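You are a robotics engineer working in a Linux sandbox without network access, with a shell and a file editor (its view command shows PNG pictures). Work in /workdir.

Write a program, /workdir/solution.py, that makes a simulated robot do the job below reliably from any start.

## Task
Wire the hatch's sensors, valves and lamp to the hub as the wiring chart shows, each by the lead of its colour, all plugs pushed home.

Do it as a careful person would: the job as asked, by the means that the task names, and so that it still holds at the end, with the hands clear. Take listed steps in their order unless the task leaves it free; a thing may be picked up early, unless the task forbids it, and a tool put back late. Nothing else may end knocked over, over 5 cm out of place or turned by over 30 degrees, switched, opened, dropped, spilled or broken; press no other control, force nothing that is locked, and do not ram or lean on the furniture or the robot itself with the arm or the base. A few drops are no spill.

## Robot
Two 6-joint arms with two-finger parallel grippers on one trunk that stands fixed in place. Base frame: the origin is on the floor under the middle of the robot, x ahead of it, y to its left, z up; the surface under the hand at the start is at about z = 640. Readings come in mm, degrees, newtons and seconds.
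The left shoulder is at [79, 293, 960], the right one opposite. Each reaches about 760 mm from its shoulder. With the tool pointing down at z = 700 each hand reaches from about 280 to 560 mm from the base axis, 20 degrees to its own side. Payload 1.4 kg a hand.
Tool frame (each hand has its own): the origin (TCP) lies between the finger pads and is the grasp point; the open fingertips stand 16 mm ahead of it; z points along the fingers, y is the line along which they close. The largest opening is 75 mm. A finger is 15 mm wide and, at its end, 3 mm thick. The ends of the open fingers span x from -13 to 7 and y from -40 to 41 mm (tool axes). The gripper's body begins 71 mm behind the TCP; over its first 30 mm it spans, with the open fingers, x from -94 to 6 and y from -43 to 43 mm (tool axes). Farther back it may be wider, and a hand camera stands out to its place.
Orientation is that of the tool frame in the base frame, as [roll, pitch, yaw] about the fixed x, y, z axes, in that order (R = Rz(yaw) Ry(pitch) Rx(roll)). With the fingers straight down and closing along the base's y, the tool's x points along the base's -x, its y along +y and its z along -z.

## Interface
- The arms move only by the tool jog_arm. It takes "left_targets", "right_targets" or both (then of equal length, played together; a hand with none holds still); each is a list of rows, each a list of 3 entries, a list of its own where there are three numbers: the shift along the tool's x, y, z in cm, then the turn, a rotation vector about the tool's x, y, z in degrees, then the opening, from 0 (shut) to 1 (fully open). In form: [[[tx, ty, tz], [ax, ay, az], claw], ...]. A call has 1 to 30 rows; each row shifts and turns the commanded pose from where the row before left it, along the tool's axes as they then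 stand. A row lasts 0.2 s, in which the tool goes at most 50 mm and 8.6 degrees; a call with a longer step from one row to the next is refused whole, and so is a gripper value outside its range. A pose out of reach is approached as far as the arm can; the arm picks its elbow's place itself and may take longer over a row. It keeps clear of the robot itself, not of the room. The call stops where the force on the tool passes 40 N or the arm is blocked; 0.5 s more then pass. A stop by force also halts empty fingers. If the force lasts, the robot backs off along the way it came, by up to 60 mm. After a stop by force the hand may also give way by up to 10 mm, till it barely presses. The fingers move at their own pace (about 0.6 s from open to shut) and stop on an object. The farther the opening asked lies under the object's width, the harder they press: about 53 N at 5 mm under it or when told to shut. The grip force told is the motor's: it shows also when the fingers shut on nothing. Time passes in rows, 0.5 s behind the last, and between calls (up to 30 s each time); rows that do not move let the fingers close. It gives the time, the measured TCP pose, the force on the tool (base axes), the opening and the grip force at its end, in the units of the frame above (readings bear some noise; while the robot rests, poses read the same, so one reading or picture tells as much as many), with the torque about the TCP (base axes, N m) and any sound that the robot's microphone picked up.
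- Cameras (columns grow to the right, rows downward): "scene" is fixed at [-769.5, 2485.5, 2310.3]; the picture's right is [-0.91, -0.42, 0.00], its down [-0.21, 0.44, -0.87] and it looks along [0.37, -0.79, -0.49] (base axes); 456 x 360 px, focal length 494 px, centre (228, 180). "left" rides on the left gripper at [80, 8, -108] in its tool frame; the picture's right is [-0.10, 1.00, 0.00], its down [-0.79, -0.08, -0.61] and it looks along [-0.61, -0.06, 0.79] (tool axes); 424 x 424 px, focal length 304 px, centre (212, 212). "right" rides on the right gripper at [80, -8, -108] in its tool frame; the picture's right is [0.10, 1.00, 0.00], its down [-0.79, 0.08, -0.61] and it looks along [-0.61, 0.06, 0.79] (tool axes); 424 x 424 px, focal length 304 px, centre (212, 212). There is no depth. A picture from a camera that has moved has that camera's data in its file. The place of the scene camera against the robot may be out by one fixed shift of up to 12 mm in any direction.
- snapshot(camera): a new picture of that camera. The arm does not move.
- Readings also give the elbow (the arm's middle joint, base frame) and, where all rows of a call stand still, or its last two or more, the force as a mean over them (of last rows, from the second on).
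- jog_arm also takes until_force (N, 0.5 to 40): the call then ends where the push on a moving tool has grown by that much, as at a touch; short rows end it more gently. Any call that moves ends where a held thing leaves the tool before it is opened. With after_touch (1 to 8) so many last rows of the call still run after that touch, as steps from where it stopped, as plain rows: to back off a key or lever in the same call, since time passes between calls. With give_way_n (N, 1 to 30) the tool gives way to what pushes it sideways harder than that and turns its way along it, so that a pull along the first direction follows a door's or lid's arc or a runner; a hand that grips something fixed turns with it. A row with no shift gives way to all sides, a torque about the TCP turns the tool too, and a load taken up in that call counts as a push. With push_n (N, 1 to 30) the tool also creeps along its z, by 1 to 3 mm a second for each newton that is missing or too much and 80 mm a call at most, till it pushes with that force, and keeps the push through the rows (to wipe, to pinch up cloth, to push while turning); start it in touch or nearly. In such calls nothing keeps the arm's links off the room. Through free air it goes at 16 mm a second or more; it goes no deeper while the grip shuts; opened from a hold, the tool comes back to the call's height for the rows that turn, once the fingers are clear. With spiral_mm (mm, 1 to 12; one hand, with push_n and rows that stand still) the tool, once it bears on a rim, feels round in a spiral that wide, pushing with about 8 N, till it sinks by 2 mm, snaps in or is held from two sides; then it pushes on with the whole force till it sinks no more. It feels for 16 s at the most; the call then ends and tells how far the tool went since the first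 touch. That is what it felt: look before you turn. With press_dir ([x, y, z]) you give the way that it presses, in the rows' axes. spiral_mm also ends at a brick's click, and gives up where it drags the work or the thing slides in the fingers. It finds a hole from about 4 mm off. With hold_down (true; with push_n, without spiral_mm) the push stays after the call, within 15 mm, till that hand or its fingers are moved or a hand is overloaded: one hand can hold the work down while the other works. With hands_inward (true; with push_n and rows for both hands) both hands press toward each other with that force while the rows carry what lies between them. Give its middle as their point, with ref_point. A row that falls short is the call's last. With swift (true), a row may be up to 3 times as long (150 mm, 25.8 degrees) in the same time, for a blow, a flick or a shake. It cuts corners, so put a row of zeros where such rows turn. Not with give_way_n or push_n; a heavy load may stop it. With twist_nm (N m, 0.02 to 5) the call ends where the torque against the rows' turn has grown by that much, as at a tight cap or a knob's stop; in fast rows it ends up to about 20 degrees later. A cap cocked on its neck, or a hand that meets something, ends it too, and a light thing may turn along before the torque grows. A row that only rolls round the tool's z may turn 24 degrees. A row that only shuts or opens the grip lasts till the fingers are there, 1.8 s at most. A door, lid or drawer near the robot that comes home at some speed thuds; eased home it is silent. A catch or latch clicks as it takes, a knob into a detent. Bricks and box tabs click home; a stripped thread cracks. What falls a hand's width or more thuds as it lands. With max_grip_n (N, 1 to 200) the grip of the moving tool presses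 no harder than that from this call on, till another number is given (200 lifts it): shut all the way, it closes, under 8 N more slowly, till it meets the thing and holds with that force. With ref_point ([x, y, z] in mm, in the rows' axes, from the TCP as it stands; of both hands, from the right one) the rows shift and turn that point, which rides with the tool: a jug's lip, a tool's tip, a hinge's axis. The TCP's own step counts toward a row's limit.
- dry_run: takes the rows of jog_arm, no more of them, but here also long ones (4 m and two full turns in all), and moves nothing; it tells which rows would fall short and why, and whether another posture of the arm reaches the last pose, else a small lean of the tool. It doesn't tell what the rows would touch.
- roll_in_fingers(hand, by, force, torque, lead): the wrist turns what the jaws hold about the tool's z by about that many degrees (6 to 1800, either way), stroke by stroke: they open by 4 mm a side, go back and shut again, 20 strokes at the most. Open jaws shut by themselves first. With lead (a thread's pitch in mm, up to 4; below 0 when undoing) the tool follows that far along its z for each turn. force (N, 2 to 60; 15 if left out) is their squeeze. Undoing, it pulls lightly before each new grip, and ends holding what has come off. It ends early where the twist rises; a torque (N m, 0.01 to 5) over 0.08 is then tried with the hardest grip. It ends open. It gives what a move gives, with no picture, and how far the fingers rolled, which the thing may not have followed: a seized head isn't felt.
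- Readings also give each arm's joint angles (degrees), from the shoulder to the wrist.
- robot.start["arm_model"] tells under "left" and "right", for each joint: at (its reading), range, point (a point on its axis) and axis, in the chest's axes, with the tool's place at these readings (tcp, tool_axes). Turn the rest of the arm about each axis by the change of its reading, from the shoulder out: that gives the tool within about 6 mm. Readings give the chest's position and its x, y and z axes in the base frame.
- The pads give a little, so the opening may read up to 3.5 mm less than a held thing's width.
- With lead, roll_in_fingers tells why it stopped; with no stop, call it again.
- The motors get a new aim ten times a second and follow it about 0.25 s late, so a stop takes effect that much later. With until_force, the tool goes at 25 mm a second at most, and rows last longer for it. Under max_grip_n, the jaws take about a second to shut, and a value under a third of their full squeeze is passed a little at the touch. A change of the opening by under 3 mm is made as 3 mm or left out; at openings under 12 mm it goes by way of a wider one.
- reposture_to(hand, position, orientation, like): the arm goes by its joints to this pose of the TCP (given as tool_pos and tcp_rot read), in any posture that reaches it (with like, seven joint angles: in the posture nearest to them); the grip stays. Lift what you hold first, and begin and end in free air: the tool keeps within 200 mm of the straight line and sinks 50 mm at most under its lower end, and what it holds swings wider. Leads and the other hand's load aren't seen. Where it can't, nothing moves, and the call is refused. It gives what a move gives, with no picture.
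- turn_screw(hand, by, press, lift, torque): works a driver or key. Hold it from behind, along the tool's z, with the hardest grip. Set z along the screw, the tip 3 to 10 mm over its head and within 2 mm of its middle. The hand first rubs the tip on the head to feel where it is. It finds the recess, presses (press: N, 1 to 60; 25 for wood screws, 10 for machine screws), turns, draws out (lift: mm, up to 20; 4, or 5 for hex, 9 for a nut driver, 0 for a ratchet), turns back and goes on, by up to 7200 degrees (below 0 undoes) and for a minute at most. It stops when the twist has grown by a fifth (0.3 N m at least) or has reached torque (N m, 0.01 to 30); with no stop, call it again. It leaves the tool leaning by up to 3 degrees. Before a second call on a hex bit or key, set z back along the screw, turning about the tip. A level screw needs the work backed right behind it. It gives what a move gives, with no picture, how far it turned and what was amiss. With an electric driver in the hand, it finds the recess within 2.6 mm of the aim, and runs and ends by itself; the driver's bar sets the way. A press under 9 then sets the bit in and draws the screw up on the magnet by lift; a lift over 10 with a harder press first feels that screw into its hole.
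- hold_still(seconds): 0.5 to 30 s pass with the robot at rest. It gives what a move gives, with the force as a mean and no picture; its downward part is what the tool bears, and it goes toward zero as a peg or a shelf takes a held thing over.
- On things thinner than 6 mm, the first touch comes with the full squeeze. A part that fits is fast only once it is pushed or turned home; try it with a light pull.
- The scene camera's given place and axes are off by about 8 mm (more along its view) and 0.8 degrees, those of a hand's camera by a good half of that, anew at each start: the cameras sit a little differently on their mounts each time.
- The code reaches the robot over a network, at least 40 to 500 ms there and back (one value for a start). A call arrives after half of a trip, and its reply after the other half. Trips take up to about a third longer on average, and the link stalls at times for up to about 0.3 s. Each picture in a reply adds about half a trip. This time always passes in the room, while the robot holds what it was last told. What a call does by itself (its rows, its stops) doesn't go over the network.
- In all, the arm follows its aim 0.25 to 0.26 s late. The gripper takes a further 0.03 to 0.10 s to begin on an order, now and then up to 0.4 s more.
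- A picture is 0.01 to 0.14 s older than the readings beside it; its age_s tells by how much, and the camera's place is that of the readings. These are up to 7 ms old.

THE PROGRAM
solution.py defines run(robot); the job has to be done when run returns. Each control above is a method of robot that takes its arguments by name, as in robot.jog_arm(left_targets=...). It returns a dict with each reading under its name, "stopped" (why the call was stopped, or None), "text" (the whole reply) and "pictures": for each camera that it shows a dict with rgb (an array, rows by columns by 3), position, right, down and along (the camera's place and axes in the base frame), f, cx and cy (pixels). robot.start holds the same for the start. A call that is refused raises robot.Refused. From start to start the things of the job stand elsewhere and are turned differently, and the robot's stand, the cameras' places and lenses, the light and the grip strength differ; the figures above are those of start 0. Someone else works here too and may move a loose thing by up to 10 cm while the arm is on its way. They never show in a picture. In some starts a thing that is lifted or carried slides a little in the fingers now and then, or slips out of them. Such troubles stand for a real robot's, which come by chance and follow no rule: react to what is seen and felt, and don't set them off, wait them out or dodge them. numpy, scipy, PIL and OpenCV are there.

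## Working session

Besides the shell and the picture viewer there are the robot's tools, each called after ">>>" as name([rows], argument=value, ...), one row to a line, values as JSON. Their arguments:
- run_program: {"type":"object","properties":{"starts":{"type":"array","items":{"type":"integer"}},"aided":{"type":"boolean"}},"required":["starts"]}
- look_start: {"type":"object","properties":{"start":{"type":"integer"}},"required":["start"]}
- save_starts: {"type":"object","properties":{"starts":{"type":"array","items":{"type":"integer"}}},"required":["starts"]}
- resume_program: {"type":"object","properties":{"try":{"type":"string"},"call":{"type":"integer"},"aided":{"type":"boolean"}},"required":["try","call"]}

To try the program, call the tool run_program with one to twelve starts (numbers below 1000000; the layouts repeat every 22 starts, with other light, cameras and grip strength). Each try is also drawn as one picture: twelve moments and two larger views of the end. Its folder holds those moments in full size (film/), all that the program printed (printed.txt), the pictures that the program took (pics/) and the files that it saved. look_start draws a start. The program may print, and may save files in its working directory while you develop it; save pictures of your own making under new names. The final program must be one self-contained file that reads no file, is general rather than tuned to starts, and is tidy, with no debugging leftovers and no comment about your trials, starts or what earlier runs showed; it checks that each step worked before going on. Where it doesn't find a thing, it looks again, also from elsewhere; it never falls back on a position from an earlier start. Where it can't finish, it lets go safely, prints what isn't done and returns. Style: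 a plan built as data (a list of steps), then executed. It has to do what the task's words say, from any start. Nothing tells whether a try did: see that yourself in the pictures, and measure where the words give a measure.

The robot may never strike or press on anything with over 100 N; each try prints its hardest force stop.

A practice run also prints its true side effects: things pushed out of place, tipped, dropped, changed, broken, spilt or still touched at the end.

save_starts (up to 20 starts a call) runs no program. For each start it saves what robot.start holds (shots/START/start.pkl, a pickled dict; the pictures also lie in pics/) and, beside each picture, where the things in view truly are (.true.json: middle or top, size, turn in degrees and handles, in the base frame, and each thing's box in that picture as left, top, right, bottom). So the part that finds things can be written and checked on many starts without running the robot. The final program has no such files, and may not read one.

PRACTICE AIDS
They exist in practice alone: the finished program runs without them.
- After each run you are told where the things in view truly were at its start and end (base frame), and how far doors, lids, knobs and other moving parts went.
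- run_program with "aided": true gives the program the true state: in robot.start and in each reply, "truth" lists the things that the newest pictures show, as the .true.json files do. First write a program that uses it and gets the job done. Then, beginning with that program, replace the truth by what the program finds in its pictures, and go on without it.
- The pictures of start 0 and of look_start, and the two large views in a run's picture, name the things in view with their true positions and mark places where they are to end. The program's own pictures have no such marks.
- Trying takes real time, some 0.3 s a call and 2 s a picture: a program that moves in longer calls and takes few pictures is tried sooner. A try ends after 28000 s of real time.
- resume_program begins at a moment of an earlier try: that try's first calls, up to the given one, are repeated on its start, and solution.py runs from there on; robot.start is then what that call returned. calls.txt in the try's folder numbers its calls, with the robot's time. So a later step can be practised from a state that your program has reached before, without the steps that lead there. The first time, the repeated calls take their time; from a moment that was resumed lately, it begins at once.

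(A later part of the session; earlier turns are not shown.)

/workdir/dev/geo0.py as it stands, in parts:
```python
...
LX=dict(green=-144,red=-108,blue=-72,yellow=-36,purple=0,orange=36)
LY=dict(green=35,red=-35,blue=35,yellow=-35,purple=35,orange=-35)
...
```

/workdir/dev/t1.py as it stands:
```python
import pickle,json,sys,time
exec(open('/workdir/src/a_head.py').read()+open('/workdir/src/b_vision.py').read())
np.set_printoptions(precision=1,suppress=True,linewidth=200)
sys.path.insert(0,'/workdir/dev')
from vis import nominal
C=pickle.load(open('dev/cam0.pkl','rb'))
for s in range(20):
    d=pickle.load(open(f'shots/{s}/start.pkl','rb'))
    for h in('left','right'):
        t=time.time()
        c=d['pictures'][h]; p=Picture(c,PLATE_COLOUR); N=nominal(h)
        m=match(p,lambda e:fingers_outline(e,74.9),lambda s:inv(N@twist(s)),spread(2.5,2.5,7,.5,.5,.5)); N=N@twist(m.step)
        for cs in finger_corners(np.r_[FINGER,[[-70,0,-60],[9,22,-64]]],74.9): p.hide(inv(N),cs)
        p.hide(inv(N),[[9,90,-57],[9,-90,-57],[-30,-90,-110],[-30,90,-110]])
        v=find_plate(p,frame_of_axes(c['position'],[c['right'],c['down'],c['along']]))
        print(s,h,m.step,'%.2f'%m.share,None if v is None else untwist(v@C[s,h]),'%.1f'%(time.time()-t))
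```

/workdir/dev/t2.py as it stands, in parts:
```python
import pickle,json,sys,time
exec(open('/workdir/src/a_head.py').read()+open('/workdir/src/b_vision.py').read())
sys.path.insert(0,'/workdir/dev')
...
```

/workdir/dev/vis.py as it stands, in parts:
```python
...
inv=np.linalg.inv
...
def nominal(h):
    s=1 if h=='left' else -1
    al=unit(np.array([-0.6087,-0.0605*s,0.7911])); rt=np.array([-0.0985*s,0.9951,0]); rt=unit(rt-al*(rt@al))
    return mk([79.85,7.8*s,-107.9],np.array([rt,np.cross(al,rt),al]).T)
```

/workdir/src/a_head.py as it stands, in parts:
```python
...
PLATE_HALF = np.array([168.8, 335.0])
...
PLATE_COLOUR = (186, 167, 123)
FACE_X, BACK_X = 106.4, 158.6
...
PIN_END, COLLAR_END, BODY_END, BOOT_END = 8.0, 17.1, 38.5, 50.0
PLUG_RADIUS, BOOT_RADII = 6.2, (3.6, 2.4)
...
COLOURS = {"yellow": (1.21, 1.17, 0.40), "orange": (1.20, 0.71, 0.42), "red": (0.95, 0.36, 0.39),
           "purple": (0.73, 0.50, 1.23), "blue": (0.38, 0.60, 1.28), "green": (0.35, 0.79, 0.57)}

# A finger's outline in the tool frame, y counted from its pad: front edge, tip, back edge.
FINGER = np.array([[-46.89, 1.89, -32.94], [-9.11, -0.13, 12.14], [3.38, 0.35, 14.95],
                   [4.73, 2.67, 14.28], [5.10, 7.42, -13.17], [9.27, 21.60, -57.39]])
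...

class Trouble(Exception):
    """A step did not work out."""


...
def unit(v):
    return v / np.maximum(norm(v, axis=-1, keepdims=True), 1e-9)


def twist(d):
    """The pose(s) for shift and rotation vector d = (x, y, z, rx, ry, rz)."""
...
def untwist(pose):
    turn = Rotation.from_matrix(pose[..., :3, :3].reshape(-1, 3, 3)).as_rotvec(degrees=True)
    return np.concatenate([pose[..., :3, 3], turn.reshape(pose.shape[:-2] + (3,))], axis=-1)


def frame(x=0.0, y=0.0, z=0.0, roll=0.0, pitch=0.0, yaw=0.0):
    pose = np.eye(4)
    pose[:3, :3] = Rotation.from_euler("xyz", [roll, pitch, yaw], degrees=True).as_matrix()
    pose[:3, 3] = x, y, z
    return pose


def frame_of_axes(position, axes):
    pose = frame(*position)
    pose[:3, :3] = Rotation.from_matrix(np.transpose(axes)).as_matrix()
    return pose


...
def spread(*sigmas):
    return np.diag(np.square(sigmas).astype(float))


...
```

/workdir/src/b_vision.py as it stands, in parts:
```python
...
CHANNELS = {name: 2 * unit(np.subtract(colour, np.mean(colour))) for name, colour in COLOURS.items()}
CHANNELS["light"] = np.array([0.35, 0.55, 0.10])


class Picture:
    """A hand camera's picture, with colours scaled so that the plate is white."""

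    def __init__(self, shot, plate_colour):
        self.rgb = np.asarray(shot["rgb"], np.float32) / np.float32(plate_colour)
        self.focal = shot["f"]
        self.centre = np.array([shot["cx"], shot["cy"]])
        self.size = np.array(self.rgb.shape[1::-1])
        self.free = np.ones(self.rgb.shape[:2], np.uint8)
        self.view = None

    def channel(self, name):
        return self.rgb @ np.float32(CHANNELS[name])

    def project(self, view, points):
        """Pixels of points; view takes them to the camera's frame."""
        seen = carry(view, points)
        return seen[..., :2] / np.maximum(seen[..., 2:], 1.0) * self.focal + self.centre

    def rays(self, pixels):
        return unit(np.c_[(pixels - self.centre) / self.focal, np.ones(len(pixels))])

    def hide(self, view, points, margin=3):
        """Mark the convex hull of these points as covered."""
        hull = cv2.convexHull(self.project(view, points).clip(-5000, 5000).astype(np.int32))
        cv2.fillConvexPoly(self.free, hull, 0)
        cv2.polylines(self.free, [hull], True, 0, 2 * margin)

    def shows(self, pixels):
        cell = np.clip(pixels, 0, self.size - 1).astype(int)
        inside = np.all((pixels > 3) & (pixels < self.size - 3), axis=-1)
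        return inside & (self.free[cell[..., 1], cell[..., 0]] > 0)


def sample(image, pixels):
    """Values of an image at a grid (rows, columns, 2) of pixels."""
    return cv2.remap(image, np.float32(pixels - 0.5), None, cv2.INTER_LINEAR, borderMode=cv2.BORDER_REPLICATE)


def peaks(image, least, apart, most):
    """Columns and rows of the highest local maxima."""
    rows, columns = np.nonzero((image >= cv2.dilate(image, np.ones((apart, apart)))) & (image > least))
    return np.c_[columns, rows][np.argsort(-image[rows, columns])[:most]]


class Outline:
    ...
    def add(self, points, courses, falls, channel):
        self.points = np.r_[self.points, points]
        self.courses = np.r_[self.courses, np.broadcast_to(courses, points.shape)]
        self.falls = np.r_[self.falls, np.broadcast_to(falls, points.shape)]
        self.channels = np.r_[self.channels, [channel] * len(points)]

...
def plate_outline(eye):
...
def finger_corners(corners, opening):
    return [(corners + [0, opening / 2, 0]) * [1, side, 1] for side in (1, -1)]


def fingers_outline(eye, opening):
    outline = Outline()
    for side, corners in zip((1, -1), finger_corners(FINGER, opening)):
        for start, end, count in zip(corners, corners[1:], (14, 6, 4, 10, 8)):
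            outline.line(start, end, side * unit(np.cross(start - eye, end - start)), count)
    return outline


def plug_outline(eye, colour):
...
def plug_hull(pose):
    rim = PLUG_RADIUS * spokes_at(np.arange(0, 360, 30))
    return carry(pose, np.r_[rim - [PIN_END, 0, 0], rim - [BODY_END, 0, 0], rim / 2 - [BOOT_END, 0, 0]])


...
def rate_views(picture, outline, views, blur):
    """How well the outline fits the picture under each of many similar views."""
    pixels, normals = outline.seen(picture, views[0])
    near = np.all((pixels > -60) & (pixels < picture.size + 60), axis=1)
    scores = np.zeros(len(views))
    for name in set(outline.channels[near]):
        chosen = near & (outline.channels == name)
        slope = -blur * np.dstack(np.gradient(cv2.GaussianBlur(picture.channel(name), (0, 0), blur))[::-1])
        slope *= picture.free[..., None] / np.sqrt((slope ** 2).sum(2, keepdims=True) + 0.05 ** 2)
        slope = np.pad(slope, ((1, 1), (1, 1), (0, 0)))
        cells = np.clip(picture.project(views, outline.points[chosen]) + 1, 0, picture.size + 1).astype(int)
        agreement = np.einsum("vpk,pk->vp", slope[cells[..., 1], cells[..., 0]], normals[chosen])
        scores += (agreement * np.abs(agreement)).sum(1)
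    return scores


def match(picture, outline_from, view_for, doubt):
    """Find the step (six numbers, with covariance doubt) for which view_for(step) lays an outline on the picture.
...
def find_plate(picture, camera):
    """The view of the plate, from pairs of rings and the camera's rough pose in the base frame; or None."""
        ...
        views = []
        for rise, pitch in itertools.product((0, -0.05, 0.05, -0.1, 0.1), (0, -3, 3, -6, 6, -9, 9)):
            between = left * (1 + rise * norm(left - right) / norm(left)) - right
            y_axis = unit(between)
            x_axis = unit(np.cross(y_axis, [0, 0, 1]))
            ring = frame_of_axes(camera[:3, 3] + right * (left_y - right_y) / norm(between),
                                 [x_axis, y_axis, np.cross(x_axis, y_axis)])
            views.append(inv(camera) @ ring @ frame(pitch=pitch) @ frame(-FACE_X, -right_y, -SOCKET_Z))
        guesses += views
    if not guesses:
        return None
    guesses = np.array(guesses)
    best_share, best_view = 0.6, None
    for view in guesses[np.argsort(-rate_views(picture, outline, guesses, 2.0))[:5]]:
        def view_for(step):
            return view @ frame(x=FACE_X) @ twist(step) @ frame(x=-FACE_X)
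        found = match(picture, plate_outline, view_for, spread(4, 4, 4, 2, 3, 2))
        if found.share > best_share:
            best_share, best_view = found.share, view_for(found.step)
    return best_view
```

View /workdir/dev/v.png

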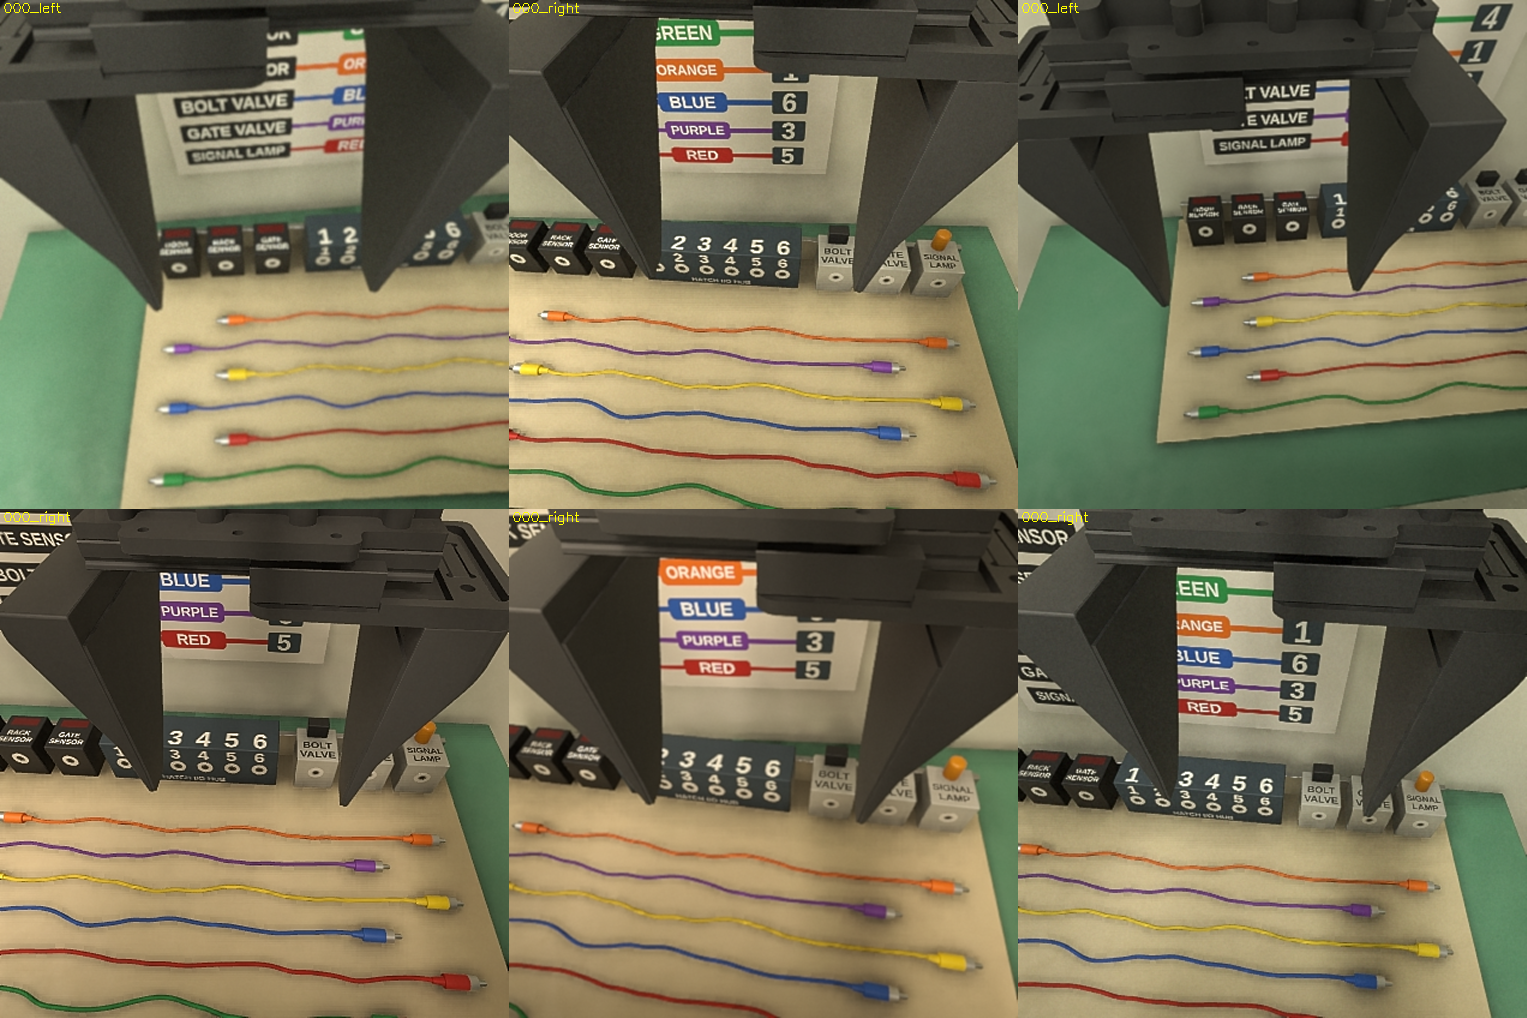

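```bash
cd /workdir; python - <<'E'
s=open('src/b_vision.py').read()
s=s.replace('''        self.view = None

    def channel(self, name):
        return self.rgb @ np.float32(CHANNELS[name])
''','''        self.view = None
        self.slopes = {}

    def channel(self, name):
        return self.rgb @ np.float32(CHANNELS[name])

    def slope(self, name, blur):
        """The direction in which a channel falls, of length 1 at clear edges, with a rim of zeros."""
        if (name, blur) not in self.slopes:
            slope = -blur * np.dstack(np.gradient(cv2.GaussianBlur(self.channel(name), (0, 0), blur))[::-1])
            slope *= self.free[..., None] / np.sqrt((slope ** 2).sum(2, keepdims=True) + 0.05 ** 2)
            self.slopes[name, blur] = np.pad(slope, ((1, 1), (1, 1), (0, 0)))
        return self.slopes[name, blur]
''')
s=s.replace('''        cv2.polylines(self.free, [hull], True, 0, 2 * margin)
''','''        cv2.polylines(self.free, [hull], True, 0, 2 * margin)
        self.slopes = {}
''')
s=s.replace('''        slope = -blur * np.dstack(np.gradient(cv2.GaussianBlur(picture.channel(name), (0, 0), blur))[::-1])
        slope *= picture.free[..., None] / np.sqrt((slope ** 2).sum(2, keepdims=True) + 0.05 ** 2)
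        slope = np.pad(slope, ((1, 1), (1, 1), (0, 0)))
        cells''','''        slope = picture.slope(name, blur)
        cells''')
s=s.replace('''        guesses += views
    if not guesses:
        return None
    guesses = np.array(guesses)
    best_share, best_view = 0.6, None
    for view in guesses[np.argsort(-rate_views(picture, outline, guesses, 2.0))[:5]]:
''','''        scores = rate_views(picture, outline, np.array(views), 2.0)
        guesses.append((scores.max(), views[scores.argmax()]))
    best_share, best_view = 0.0, None
    for sc, view in sorted(guesses, key=lambda guess: -guess[0])[:8]:
''')
s=s.replace('''        if found.share > best_share:
            best_share, best_view = found.share, view_for(found.step)
''','''        v=view_for(found.step)
        score=rate_views(picture, plate_outline(inv(v)[:3,3]), v[None], 1.2)[0]
        DBG.append('%.0f/%.0f/%.2f'%(sc,score,found.share))
        if score > best_share:
            best_share, best_view = score, v
''')
open('src/b_vision.py','w').write(s)
s=open('dev/t1.py').read()
s=s.replace("t=time.time()\n","t=time.time(); DBG=[]\n").replace("'%.1f'%(time.time()-t))","'%.1f'%(time.time()-t),*DBG)").replace("m.step,'%.2f'%m.share,","")
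open('dev/t1.py','w').write(s)
E
python dev/t1.py
```

```text
0 left [ 4.59  3.83 -2.06  0.34 -0.37 -0.61] 1.0 188/244/0.99 168/244/0.99 164/244/0.99 160/244/0.99 133/181/0.73 131/185/0.73 131/169/0.88 126/244/0.99
0 right [-0.99  3.64 -3.55  0.21  0.12  0.55] 1.0 129/181/0.93 126/180/0.94 118/181/0.93 106/181/0.94 90/136/0.67 89/181/0.93 84/130/0.62 79/180/0.93
1 left [-11.81 -19.62  -9.14  -2.36   1.14   1.19] 0.8 132/160/0.95 131/160/0.95 119/160/0.95 91/111/0.61 87/104/0.68 75/88/0.47 71/114/0.53 67/81/0.36
1 right [ 0.2   2.75 -0.95  0.32  0.    0.03] 1.1 160/261/0.91 156/261/0.91 147/262/0.91 131/261/0.91 130/262/0.91 128/260/0.91 118/174/0.65 115/191/0.78
2 left [-3.35  3.46 -0.31  0.5   0.58  0.09] 1.0 129/171/0.96 126/172/0.96 119/171/0.96 102/172/0.95 96/117/0.47 96/134/0.85 94/132/0.85 92/133/0.84
2 right [ 3.74 -4.5   1.21 -0.51 -0.62 -0.02] 1.0 121/179/0.91 111/179/0.91 105/179/0.91 100/151/0.64 85/115/0.48 79/114/0.46 71/179/0.91 69/90/0.60
3 left [-10.78 -12.98  -3.63  -1.54   1.23   0.51] 0.8 133/184/0.95 127/186/0.94 118/184/0.95 90/132/0.69 90/116/0.54 88/98/0.44 85/121/0.73 70/91/0.41
3 right [ 1.01 -8.3  -4.32 -1.08 -0.06 -0.06] 1.2 142/201/0.95 117/201/0.95 111/201/0.95 92/143/0.82 92/140/0.71 91/114/0.54 89/202/0.95 89/202/0.95
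4 left [-6.87 -4.42  1.3  -0.48  0.76  1.  ] 0.9 156/218/0.98 133/218/0.98 123/218/0.98 111/219/0.98 100/153/0.72 99/158/0.91 96/122/0.60 94/119/0.60
4 right [ 1.47 -5.32 -4.28 -1.08 -0.22  0.31] 1.4 107/199/0.91 99/159/0.69 88/124/0.66 82/199/0.91 81/114/0.57 79/127/0.58 77/130/0.54 72/102/0.49
5 left [ 4.43  2.44 -2.83  0.3  -0.41 -0.63] 1.0 138/185/0.95 129/185/0.95 121/185/0.95 112/185/0.95 94/139/0.61 89/125/0.72 88/102/0.56 87/140/0.68
5 right [ 1.88 -5.74 -3.81 -0.66 -0.16 -0.01] 1.4 145/226/0.97 141/226/0.97 132/227/0.97 126/226/0.97 126/226/0.97 113/164/0.78 104/164/0.79 102/126/0.56
6 left [-1.45 -8.37 -6.67 -1.05  0.08  0.2 ] 1.1 118/159/0.94 115/159/0.94 107/159/0.94 97/160/0.94 92/127/0.68 88/110/0.56 88/125/0.68 87/118/0.53
6 right [ -9.24 -17.56   5.51  -2.01   1.17  -0.34] 1.0 109/144/0.95 104/145/0.95 102/144/0.95 99/145/0.95 99/144/0.95 82/113/0.73 80/117/0.65 78/117/0.66
7 left [-7.1  -2.1  -0.46 -0.18  0.79  0.62] 0.9 131/177/0.96 119/176/0.96 95/108/0.67 92/136/0.63 82/177/0.97 79/95/0.46 73/138/0.64 73/112/0.60
7 right [ 0.66  3.77 -2.79  0.46 -0.02  0.18] 1.3 116/151/0.93 115/153/0.93 97/154/0.93 91/153/0.93 81/126/0.63 77/101/0.50 77/100/0.50 74/125/0.63
8 left [ 1.94 -0.31 -6.06 -0.24 -0.34 -0.12] 0.9 128/194/0.97 127/195/0.97 126/194/0.97 124/193/0.97 102/132/0.70 102/147/0.63 99/147/0.64 97/193/0.97
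8 right [-1.1  -2.52  1.23 -0.26 -0.01  0.1 ] 1.2 144/208/0.95 136/209/0.95 130/209/0.95 125/180/0.71 125/208/0.95 125/181/0.72 124/169/0.67 120/152/0.59
9 left [-7.67  6.59  1.87  0.96  0.76  0.69] 1.0 147/207/0.97 141/207/0.97 141/207/0.97 121/206/0.97 119/207/0.97 118/206/0.97 114/209/0.98 102/119/0.67
9 right [ 3.91  7.12 -0.49  1.04 -0.38  0.11] 1.2 173/239/0.94 173/238/0.94 171/238/0.94 160/238/0.94 139/238/0.94 138/239/0.94 125/161/0.61 125/157/0.59
10 left [-0.06 -2.68 -4.17 -0.33  0.03 -0.06] 1.0 142/190/0.97 124/189/0.97 111/190/0.97 109/190/0.97 90/132/0.61 87/117/0.67 87/117/0.56 84/129/0.58
10 right [ 2.35 -1.69 -3.53 -0.2  -0.22  0.06] 1.2 159/206/0.95 151/206/0.95 134/207/0.95 130/207/0.95 124/207/0.95 105/157/0.68 103/157/0.68 103/207/0.95
11 left [ 0.63  6.31  0.01  0.76 -0.09 -0.04] 1.3 153/228/0.95 150/228/0.95 145/228/0.95 135/227/0.95 130/228/0.95 126/227/0.95 118/169/0.65 116/170/0.65
11 right [ 2.18  0.74 -1.36  0.14 -0.25 -0.04] 0.9 129/180/0.92 127/180/0.93 115/180/0.93 95/151/0.68 95/149/0.67 94/112/0.48 93/108/0.48 92/179/0.92
12 left [ 3.09 -4.1  -0.9  -0.6  -0.32 -0.18] 0.9 161/219/0.98 152/219/0.98 128/163/0.90 128/219/0.98 122/155/0.77 114/124/0.63 107/219/0.98 101/102/0.48
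12 right [-0.5   0.82 -2.68  0.15  0.14  0.2 ] 1.3 135/178/0.93 109/141/0.72 100/179/0.93 98/178/0.93 95/93/0.43 93/157/0.71 92/156/0.71 90/156/0.70
13 left [-5.59 -4.59  2.7  -0.24  0.58  0.67] 0.7 155/237/0.97 89/158/0.77 83/121/0.64 79/107/0.47 52/79/0.57 51/60/0.44 49/54/0.43 47/60/0.41
13 right [ 8.77 -2.41 -1.23 -0.29 -1.06 -0.47] 1.1 141/195/0.95 140/195/0.95 139/195/0.95 137/195/0.95 123/195/0.95 122/195/0.95 113/195/0.95 111/157/0.70
14 left [-8.98 -4.48 -2.03 -0.6   1.1   0.79] 0.9 128/195/0.96 120/196/0.96 105/154/0.88 100/154/0.88 100/196/0.96 97/131/0.66 92/197/0.96 90/115/0.54
14 right [ 3.96 -2.5  -2.93 -0.42 -0.34 -0.2 ] 1.0 113/187/0.93 100/187/0.93 99/154/0.70 96/186/0.93 93/112/0.62 90/124/0.54 89/113/0.67 88/122/0.50
15 left [ 0.06 -4.62 -4.52 -0.64  0.01  0.02] 0.9 117/158/0.95 114/158/0.95 90/158/0.96 86/98/0.59 81/112/0.51 77/119/0.65 72/80/0.43 70/85/0.43
15 right [ 0.21  0.01 -1.92 -0.11 -0.15  0.12] 1.3 151/230/0.96 144/230/0.96 144/229/0.96 143/229/0.96 123/230/0.96 118/173/0.68 118/189/0.73 117/189/0.73
16 left [ 3.26 -1.13 -4.42 -0.28 -0.44 -0.11] 0.9 150/207/0.94 145/206/0.96 130/206/0.96 129/197/0.85 110/208/0.94 107/156/0.62 98/136/0.66 93/161/0.67
16 right [ 8.95 -2.1   1.01 -0.16 -1.14 -0.36] 1.0 117/167/0.91 115/167/0.91 114/167/0.91 105/168/0.91 94/134/0.69 94/119/0.74 93/121/0.73 89/133/0.69
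17 left [-4.57 -3.3  -0.8  -0.34  0.64  0.01] 0.9 162/241/0.98 158/241/0.98 155/241/0.98 118/178/0.69 106/159/0.82 103/131/0.54 99/151/0.51 76/129/0.45
17 right [-0.85  3.89 -0.24  0.49  0.12  0.02] 1.2 157/233/0.94 146/233/0.94 137/235/0.94 137/233/0.94 118/235/0.94 104/186/0.71 102/234/0.94 102/233/0.94
18 left [ 7.3   3.53 -3.6   0.25 -0.85 -0.44] 1.0 146/200/0.97 141/200/0.97 105/134/0.67 103/199/0.97 102/144/0.78 96/137/0.53 93/116/0.59 93/199/0.97
18 right [  3.9  -12.21  -0.82  -1.45  -0.54  -0.43] 1.1 114/157/0.96 108/156/0.96 103/157/0.96 92/157/0.95 90/136/0.71 83/106/0.51 82/130/0.66 78/106/0.51
19 left [ 2.34  1.78 -0.44  0.2  -0.15 -0.25] 1.0 129/174/0.95 128/174/0.95 123/173/0.96 115/174/0.95 114/151/0.66 114/150/0.67 98/120/0.49 91/114/0.43
19 right [-6.66  1.1  -7.25 -0.14  0.69  1.01] 0.8 106/152/0.94 97/152/0.94 79/151/0.94 71/151/0.94 70/95/0.67 64/86/0.65 61/88/0.49 57/94/0.63
```

```bash
cd /workdir; python - <<'E'
s=open('src/b_vision.py').read()
i=s.index('    best_share, best_view = 0.0, None')
s=s[:i]+'''    best_score, best_view = 100.0, None
    for _, view in sorted(guesses, key=lambda guess: -guess[0])[:8]:
        def view_for(step):
            return view @ frame(x=FACE_X) @ twist(step) @ frame(x=-FACE_X)
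        found = match(picture, plate_outline, view_for, spread(4, 4, 4, 2, 3, 2))
        view = view_for(found.step)
        score = rate_views(picture, plate_outline(inv(view)[:3, 3]), view[None], 1.2)[0]
        if score > best_score and found.share > 0.75:
            best_score, best_view = score, view
    return best_view


def rate_plugs(picture, colour, poses):
    """How much the colours in the picture look like a plug (about 1 at best) at each of these poses."""
    def mean(image, lengths, widths):
        pixels = picture.project(picture.view @ poses, [[-x, y, 0] for x in lengths for y in widths])
        return sample(image, pixels).mean(1)

    coloured, metal = picture.likeness(colour), picture.likeness("metal")
    return (0.8 * mean(coloured, (20, 24, 28, 32, 36), (-4.5, -2, 2, 4.5)) + 0.2 * mean(coloured, (42, 46, 50), (0,))
            + 0.2 * mean(metal, (9, 12), (-3, 0, 3)) - 0.5 * mean(coloured, (2, 6, 10, 13), (-4, 0, 4))
            - 0.5 * mean(coloured, (16, 22, 28, 34, 42, 48), (-10, 10)))


def match_plug(picture, colour, pose, doubt):
    """A plug's pose refined from the picture, and the share of its outline that is seen there."""
    found = match(picture, lambda eye: plug_outline(eye, colour), lambda step: picture.view @ pose @ twist(step), doubt)
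    return pose @ twist(found.step), found.share


def find_plugs(picture, colour):
    """Poses of the plugs of this colour that lie about, the likeliest first."""
    eye = inv(picture.view)
    mask = cv2.morphologyEx(np.uint8(picture.likeness(colour) > 0.5), cv2.MORPH_CLOSE, np.ones((3, 3)))
    thickness = cv2.GaussianBlur(cv2.distanceTransform(mask, cv2.DIST_L2, 5), (0, 0), 1.5)
    spots = peaks(thickness, 1.5, 11, 200)
    rays = picture.rays(spots + 0.5) @ eye[:3, :3].T
    ranges = (PLUG_RADIUS - eye[2, 3]) / np.minimum(rays[:, 2], -0.05)
    radii = thickness[spots[:, 1], spots[:, 0]] * ranges / picture.focal
    shifts = [[x, y, 0, 0, 0, yaw] for x in range(-6, 7, 3) for y in range(-6, 7, 3) for yaw in range(-180, 180, 10)]
    trials = twist(shifts) @ frame(x=(COLLAR_END + BODY_END) / 2)
    plugs = []
    for place, radius in zip(eye[:3, 3] + ranges[:, None] * rays, radii):
        if 2.6 < radius < 10 and place[0] < FACE_X and np.all(np.abs(place[:2]) < PLATE_HALF + 150):
            poses = frame(*place) @ trials
            scores = rate_plugs(picture, colour, poses)
            if scores.max() > 0.55:
                pose, share = match_plug(picture, colour, poses[scores.argmax()], lying_doubt(2.5, 7))
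                plugs.append((share * rate_plugs(picture, colour, pose[None])[0], pose))
    plugs.sort(key=lambda plug: -plug[0])
    DBG[:] = plugs  #D
    return [pose for n, (score, pose) in enumerate(plugs)
            if score > 0.5 and all(norm(middle(pose) - middle(other)) > 12 for _, other in plugs[:n])]
'''
s=s.replace('''CHANNELS["light"] = np.array([0.35, 0.55, 0.10])
''','''CHANNELS["light"] = np.array([0.35, 0.55, 0.10])


def tint(rgb):
    """A colour without its brightness."""
    logs = np.log(np.add(rgb, 0.05))
    return logs - logs.mean(-1, keepdims=True)
''')
s=s.replace('''    def slope(self, name, blur):''','''    def likeness(self, name):
        """How much (0 to 1) each pixel has the colour of a lead, or that of metal."""
        if name not in self.likenesses:
            tints = tint(cv2.GaussianBlur(self.rgb, (0, 0), 0.7))
            if name == "metal":
                amount = 1 - norm(tints - tint(METAL_COLOUR), axis=2) / norm(tint(METAL_COLOUR))
            else:
                nearest = (tints @ unit(tint(list(COLOURS.values()))).T).argmax(2) == list(COLOURS).index(name)
                amount = nearest * (tints @ tint(COLOURS[name])) / norm(tint(COLOURS[name])) ** 2
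            self.likenesses[name] = np.float32(np.clip((amount - 0.25) / 0.35, 0, 1) * self.free)
        return self.likenesses[name]

    def slope(self, name, blur):''')
s=s.replace("self.slopes = {}","self.slopes, self.likenesses = {}, {}")
open('src/b_vision.py','w').write(s)
s=open('src/a_head.py').read()
s=s.replace('''
# A finger's outline''','''METAL_COLOUR = (0.85, 0.92, 1.12)

# A finger's outline''')
s+='''def middle(plug):
    """The middle of a plug's body."""
    return plug[:3, 3] - plug[:3, 0] * (COLLAR_END + BODY_END) / 2


def plug_doubt(*sigmas):
    """The covariance of a plug's pose, from the spread of the middle of its body."""
    lever = np.eye(6)
    lever[1, 5], lever[2, 4] = np.array([1, -1]) * (COLLAR_END + BODY_END) / 2
    return lever @ spread(*sigmas) @ lever.T


def lying_doubt(shift, turn):
    return plug_doubt(shift, shift, 0.05, 0.01, 0.1, turn)


'''
s=s.replace('class Trouble','DBG = []  #D\nclass Trouble')
open('src/a_head.py','w').write(s)
E
cat > dev/t3.py <<'E'
import pickle,json,sys,time
exec(open('/workdir/src/a_head.py').read()+open('/workdir/src/b_vision.py').read())
np.set_printoptions(precision=1,suppress=True,linewidth=200)
sys.path.insert(0,'/workdir/dev')
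from vis import nominal,LX,LY
M=[]
for s in range(20):
    d=pickle.load(open(f'shots/{s}/start.pkl','rb'))
    for h in('left','right'):
        c=d['pictures'][h]; p=Picture(c,PLATE_COLOUR); N=nominal(h)
        m=match(p,lambda e:fingers_outline(e,74.9),lambda s:inv(N@twist(s)),spread(2.5,2.5,7,.5,.5,.5)); N=N@twist(m.step)
        for cs in finger_corners(np.r_[FINGER,[[-70,0,-60],[9,22,-64]]],74.9): p.hide(inv(N),cs)
        p.hide(inv(N),[[9,90,-57],[9,-90,-57],[-30,-90,-110],[-30,90,-110]])
        v=find_plate(p,frame_of_axes(c['position'],[c['right'],c['down'],c['along']]))
        g=np.array([[x,y,0] for x in range(-160,100,10) for y in range(-320,321,10)]); px=p.project(v,g); px=px[p.shows(px)]
        p.rgb/=np.median(sample(p.rgb,px[None])[0],axis=0); p.slopes={}; p.view=v
        t=time.time(); out=[]
        for col in COLOURS:
            P=find_plugs(p,col); sc={id(b):a for a,b in DBG}
            for sg in(1,-1):
                T=frame(LX[col],LY[col]+sg*271.8,6.2,yaw=90*sg)
                vis=p.shows(p.project(v,plug_hull(T))).all()
                hit=[q for q in P if norm(middle(q)-middle(T))<10]
                P=[q for q in P if norm(middle(q)-middle(T))>=10]
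                if hit:
                    e=untwist(inv(T)@hit[0]); M.append([*e[[0,1,5]],sc[id(hit[0])],*sample(p.rgb,p.project(v@hit[0],[[-11,0,0]])[None])[0,0]])
                    if abs(e[5])>8 or sc[id(hit[0])]<.7: out.append(f'{col}{sg} {e[[0,1,5]]} {sc[id(hit[0])]:.2f} {vis}')
                elif vis: out.append(f'MISS {col}{sg}')
            for q in P: out.append(f'FALSE {col} {middle(q)} {sc[id(q)]:.2f}')
        print(s,h,'%.1f'%(time.time()-t),*out)
M=np.array(M); np.set_printoptions(precision=2); print(len(M),np.percentile(M,[5,25,50,75,95],axis=0))
E
python dev/t3.py
```

```text
0 left 0.4 MISS orange1 MISS purple1
0 right 0.4 MISS purple-1
1 left 0.4 MISS purple1
1 right 0.5 MISS purple-1
2 left 0.4 MISS orange1 MISS purple1
2 right 0.9 MISS purple-1 green-1 [-24.55  23.74  87.74] 0.79 False FALSE green [-151.14 -174.24    6.19] 0.58 FALSE green [-153.06 -148.92    6.16] 0.58
3 left 0.5 MISS purple1
3 right 0.5
4 left 0.4 MISS purple1
4 right 0.3 FALSE yellow [ -37.77 -264.74    5.85] 0.61
5 left 0.4 MISS orange1 MISS purple1
5 right 0.7 MISS orange-1 MISS purple-1
6 left 0.4
6 right 0.5
7 left 0.4 MISS orange1 MISS purple1
7 right 0.5 MISS purple-1
8 left 0.5 MISS purple1
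8 right 0.5 MISS purple-1
9 left 0.4 MISS purple1
9 right 0.8 MISS orange1 MISS orange-1 red1 [ -57.97   -8.18 -169.96] 0.52 False MISS purple-1
10 left 0.4 MISS purple1
10 right 0.6 yellow1 [ -61.57   -6.5  -169.98] 0.51 False orange-1 [-2.05  6.96 10.07] 0.85 False MISS purple-1
11 left 0.6 MISS purple1 MISS purple-1 green-1 [-56.57   1.39 179.98] 0.69 False
11 right 0.5 MISS purple-1
12 left 0.4 MISS purple1
12 right 0.4 MISS orange-1 MISS purple-1
13 left 0.4 MISS purple1
13 right 0.4 MISS orange-1 MISS purple-1
14 left 0.4 MISS purple1
14 right 0.4 MISS purple-1
15 left 0.4 MISS purple1
15 right 0.4 MISS orange-1 FALSE red [-117.12 -139.28    6.06] 0.56 MISS purple-1
16 left 0.4 MISS orange1 MISS purple1
16 right 0.4
17 left 0.4 MISS purple1
17 right 0.5 MISS orange-1
18 left 0.4 MISS purple1
18 right 0.5 orange1 [-61.35   0.55 180.  ] 0.63 False MISS orange-1 MISS purple-1
19 left 0.4 MISS purple1 purple-1 [-58.69   1.89 179.96] 0.50 False
19 right 0.4 MISS orange-1 MISS purple-1
183 [[-1.75 -2.08 -0.04  0.91  0.71  0.74  0.84]
 [-1.27 -0.94 -0.01  1.1   0.92  0.98  1.15]
 [-0.93 -0.2   0.    1.17  1.19  1.28  1.57]
 [-0.43  1.16  0.02  1.19  1.33  1.47  1.86]
 [ 0.29  2.22  0.05  1.2   1.44  1.58  2.03]]
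```

```bash
cd /workdir; sed -i 's|lever\[1, 5\], lever\[2, 4\] = np.array(\[1, -1\])|lever[1, 5], lever[2, 4] = np.radians([1, -1])|' src/a_head.py; cat > dev/t4.py <<'E'
import pickle,json,sys,time
exec(open('/workdir/src/a_head.py').read()+open('/workdir/src/b_vision.py').read())
np.set_printoptions(precision=2,suppress=True,linewidth=200)
sys.path.insert(0,'/workdir/dev')
from vis import nominal,LX,LY
PICS={}
for s in range(20):
    d=pickle.load(open(f'shots/{s}/start.pkl','rb'))
    for h in('left','right'):
        c=d['pictures'][h]; p=Picture(c,PLATE_COLOUR); N=nominal(h)
        m=match(p,lambda e:fingers_outline(e,74.9),lambda s:inv(N@twist(s)),spread(2.5,2.5,7,.5,.5,.5)); N=N@twist(m.step)
        for cs in finger_corners(np.r_[FINGER,[[-70,0,-60],[9,22,-64]]],74.9): p.hide(inv(N),cs)
        p.hide(inv(N),[[9,90,-57],[9,-90,-57],[-30,-90,-110],[-30,90,-110]])
        v=find_plate(p,frame_of_axes(c['position'],[c['right'],c['down'],c['along']]))
        g=np.array([[x,y,0] for x in range(-160,100,10) for y in range(-320,321,10)]); px=p.project(v,g); px=px[p.shows(px)]
        p.rgb/=np.median(sample(p.rgb,px[None])[0],axis=0); p.slopes={}; p.view=v
        PICS[s,h]=p.__dict__
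pickle.dump(PICS,open('dev/pics0.pkl','wb'))
E
python dev/t4.py; cat > dev/t3.py <<'E'
import pickle,json,sys,time
exec(open('/workdir/src/a_head.py').read()+open('/workdir/src/b_vision.py').read())
sys.path.insert(0,'/workdir/dev')
from vis import nominal,LX,LY
np.set_printoptions(precision=1,suppress=True,linewidth=200)
M=[];C={c:[] for c in COLOURS};ims=[]
for (s,h),dd in pickle.load(open('dev/pics0.pkl','rb')).items():
        p=Picture.__new__(Picture); p.__dict__=dd; v=p.view
        t=time.time(); out=[]
        for col in COLOURS:
            P=find_plugs(p,col); sc={id(b):a for a,b in DBG}
            for sg in(1,-1):
                T=frame(LX[col],LY[col]+sg*271.8,6.2,yaw=90*sg)
                vis=p.shows(p.project(v,plug_hull(T))).all()
                if vis: C[col].append(sample(p.rgb,p.project(v@T,[[-x,y,0] for x in(24,28,32) for y in(-3,0,3)])[None])[0].mean(0))
                hit=[q for q in P if norm(middle(q)-middle(T))<10]
                P=[q for q in P if norm(middle(q)-middle(T))>=10]
                if hit:
                    e=untwist(inv(T)@hit[0]); M.append([*e[[0,1,5]],sc[id(hit[0])],*sample(p.rgb,p.project(v@hit[0],[[-11,0,0]])[None])[0,0]])
                    if abs(e[5])>8 or sc[id(hit[0])]<.7: out.append(f'{col}{sg} {e[[0,1,5]]} {sc[id(hit[0])]:.2f} {vis}')
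                elif vis:
                    out.append(f'MISS {col}{sg} {rate_plugs(p,col,T[None])}')
                    u=p.project(v,[middle(T)])[0]; a=cv2.getRectSubPix(p.rgb,(48,32),tuple(u))*150; b=cv2.getRectSubPix(p.likeness(col),(48,32),tuple(u))*255
                    ims.append(np.vstack([a[...,::-1],np.dstack([b]*3)]))
            for q in P: out.append(f'FALSE {col} {middle(q)} {sc[id(q)]:.2f}')
        if out: print(s,h,'%.1f'%(time.time()-t),*out)
        dd.clear()
M=np.array(M); np.set_printoptions(precision=2); print(len(M),np.percentile(M,[5,25,50,75,95],axis=0))
for c in C: print(c,np.mean(C[c],0),np.std(C[c],0))
if ims: cv2.imwrite('dev/v.png',cv2.resize(np.hstack(ims[:8]).clip(0,255).astype(np.uint8),None,fx=3,fy=3))
E
python dev/t3.py | tail -22
```

```text
4 right 0.2 FALSE yellow [ -37.4 -264.2    6.2] 0.60 FALSE blue [-82.3 -99.4   6.2] 0.64
8 right 0.2 FALSE green [-155.9  -71.3    6.2] 0.75
9 left 0.2 FALSE green [-151.4  203.2    6.2] 0.78
9 right 0.3 red1 [ -52.9   -3.7 -174.4] 0.60 False
10 right 0.2 yellow1 [ -58.9   -5.5 -170.1] 0.57 False
11 left 0.2 green-1 [-56.    2.2 178.3] 0.67 False
13 right 0.1 FALSE red [-116.4  -42.9    6.2] 0.68
14 right 0.2 FALSE red [-114.9 -117.5    6.2] 0.72
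15 right 0.1 FALSE red [-117.2 -132.1    6.2] 0.75
17 right 0.2 yellow1 [ -61.    -1.3 -178.4] 0.62 False FALSE green [-154.9  -74.1    6.2] 0.80
18 right 0.2 orange1 [-60.6   0.5 179. ] 0.63 False
236 [[-2.21 -1.58 -0.97  0.91  0.73  0.76  0.84]
 [-1.58 -0.63 -0.49  1.08  0.94  1.01  1.18]
 [-1.29 -0.11 -0.22  1.15  1.2   1.29  1.6 ]
 [-0.9   0.59 -0.01  1.18  1.34  1.47  1.88]
 [-0.07  1.56  0.45  1.19  1.45  1.58  2.05]]
yellow [1.22 1.18 0.37] [0.09 0.1  0.08]
orange [1.21 0.7  0.37] [0.09 0.08 0.08]
red [0.95 0.33 0.34] [0.07 0.05 0.06]
purple [0.7  0.46 1.2 ] [0.08 0.06 0.14]
blue [0.35 0.57 1.26] [0.05 0.07 0.14]
green [0.33 0.76 0.53] [0.05 0.07 0.06]
```

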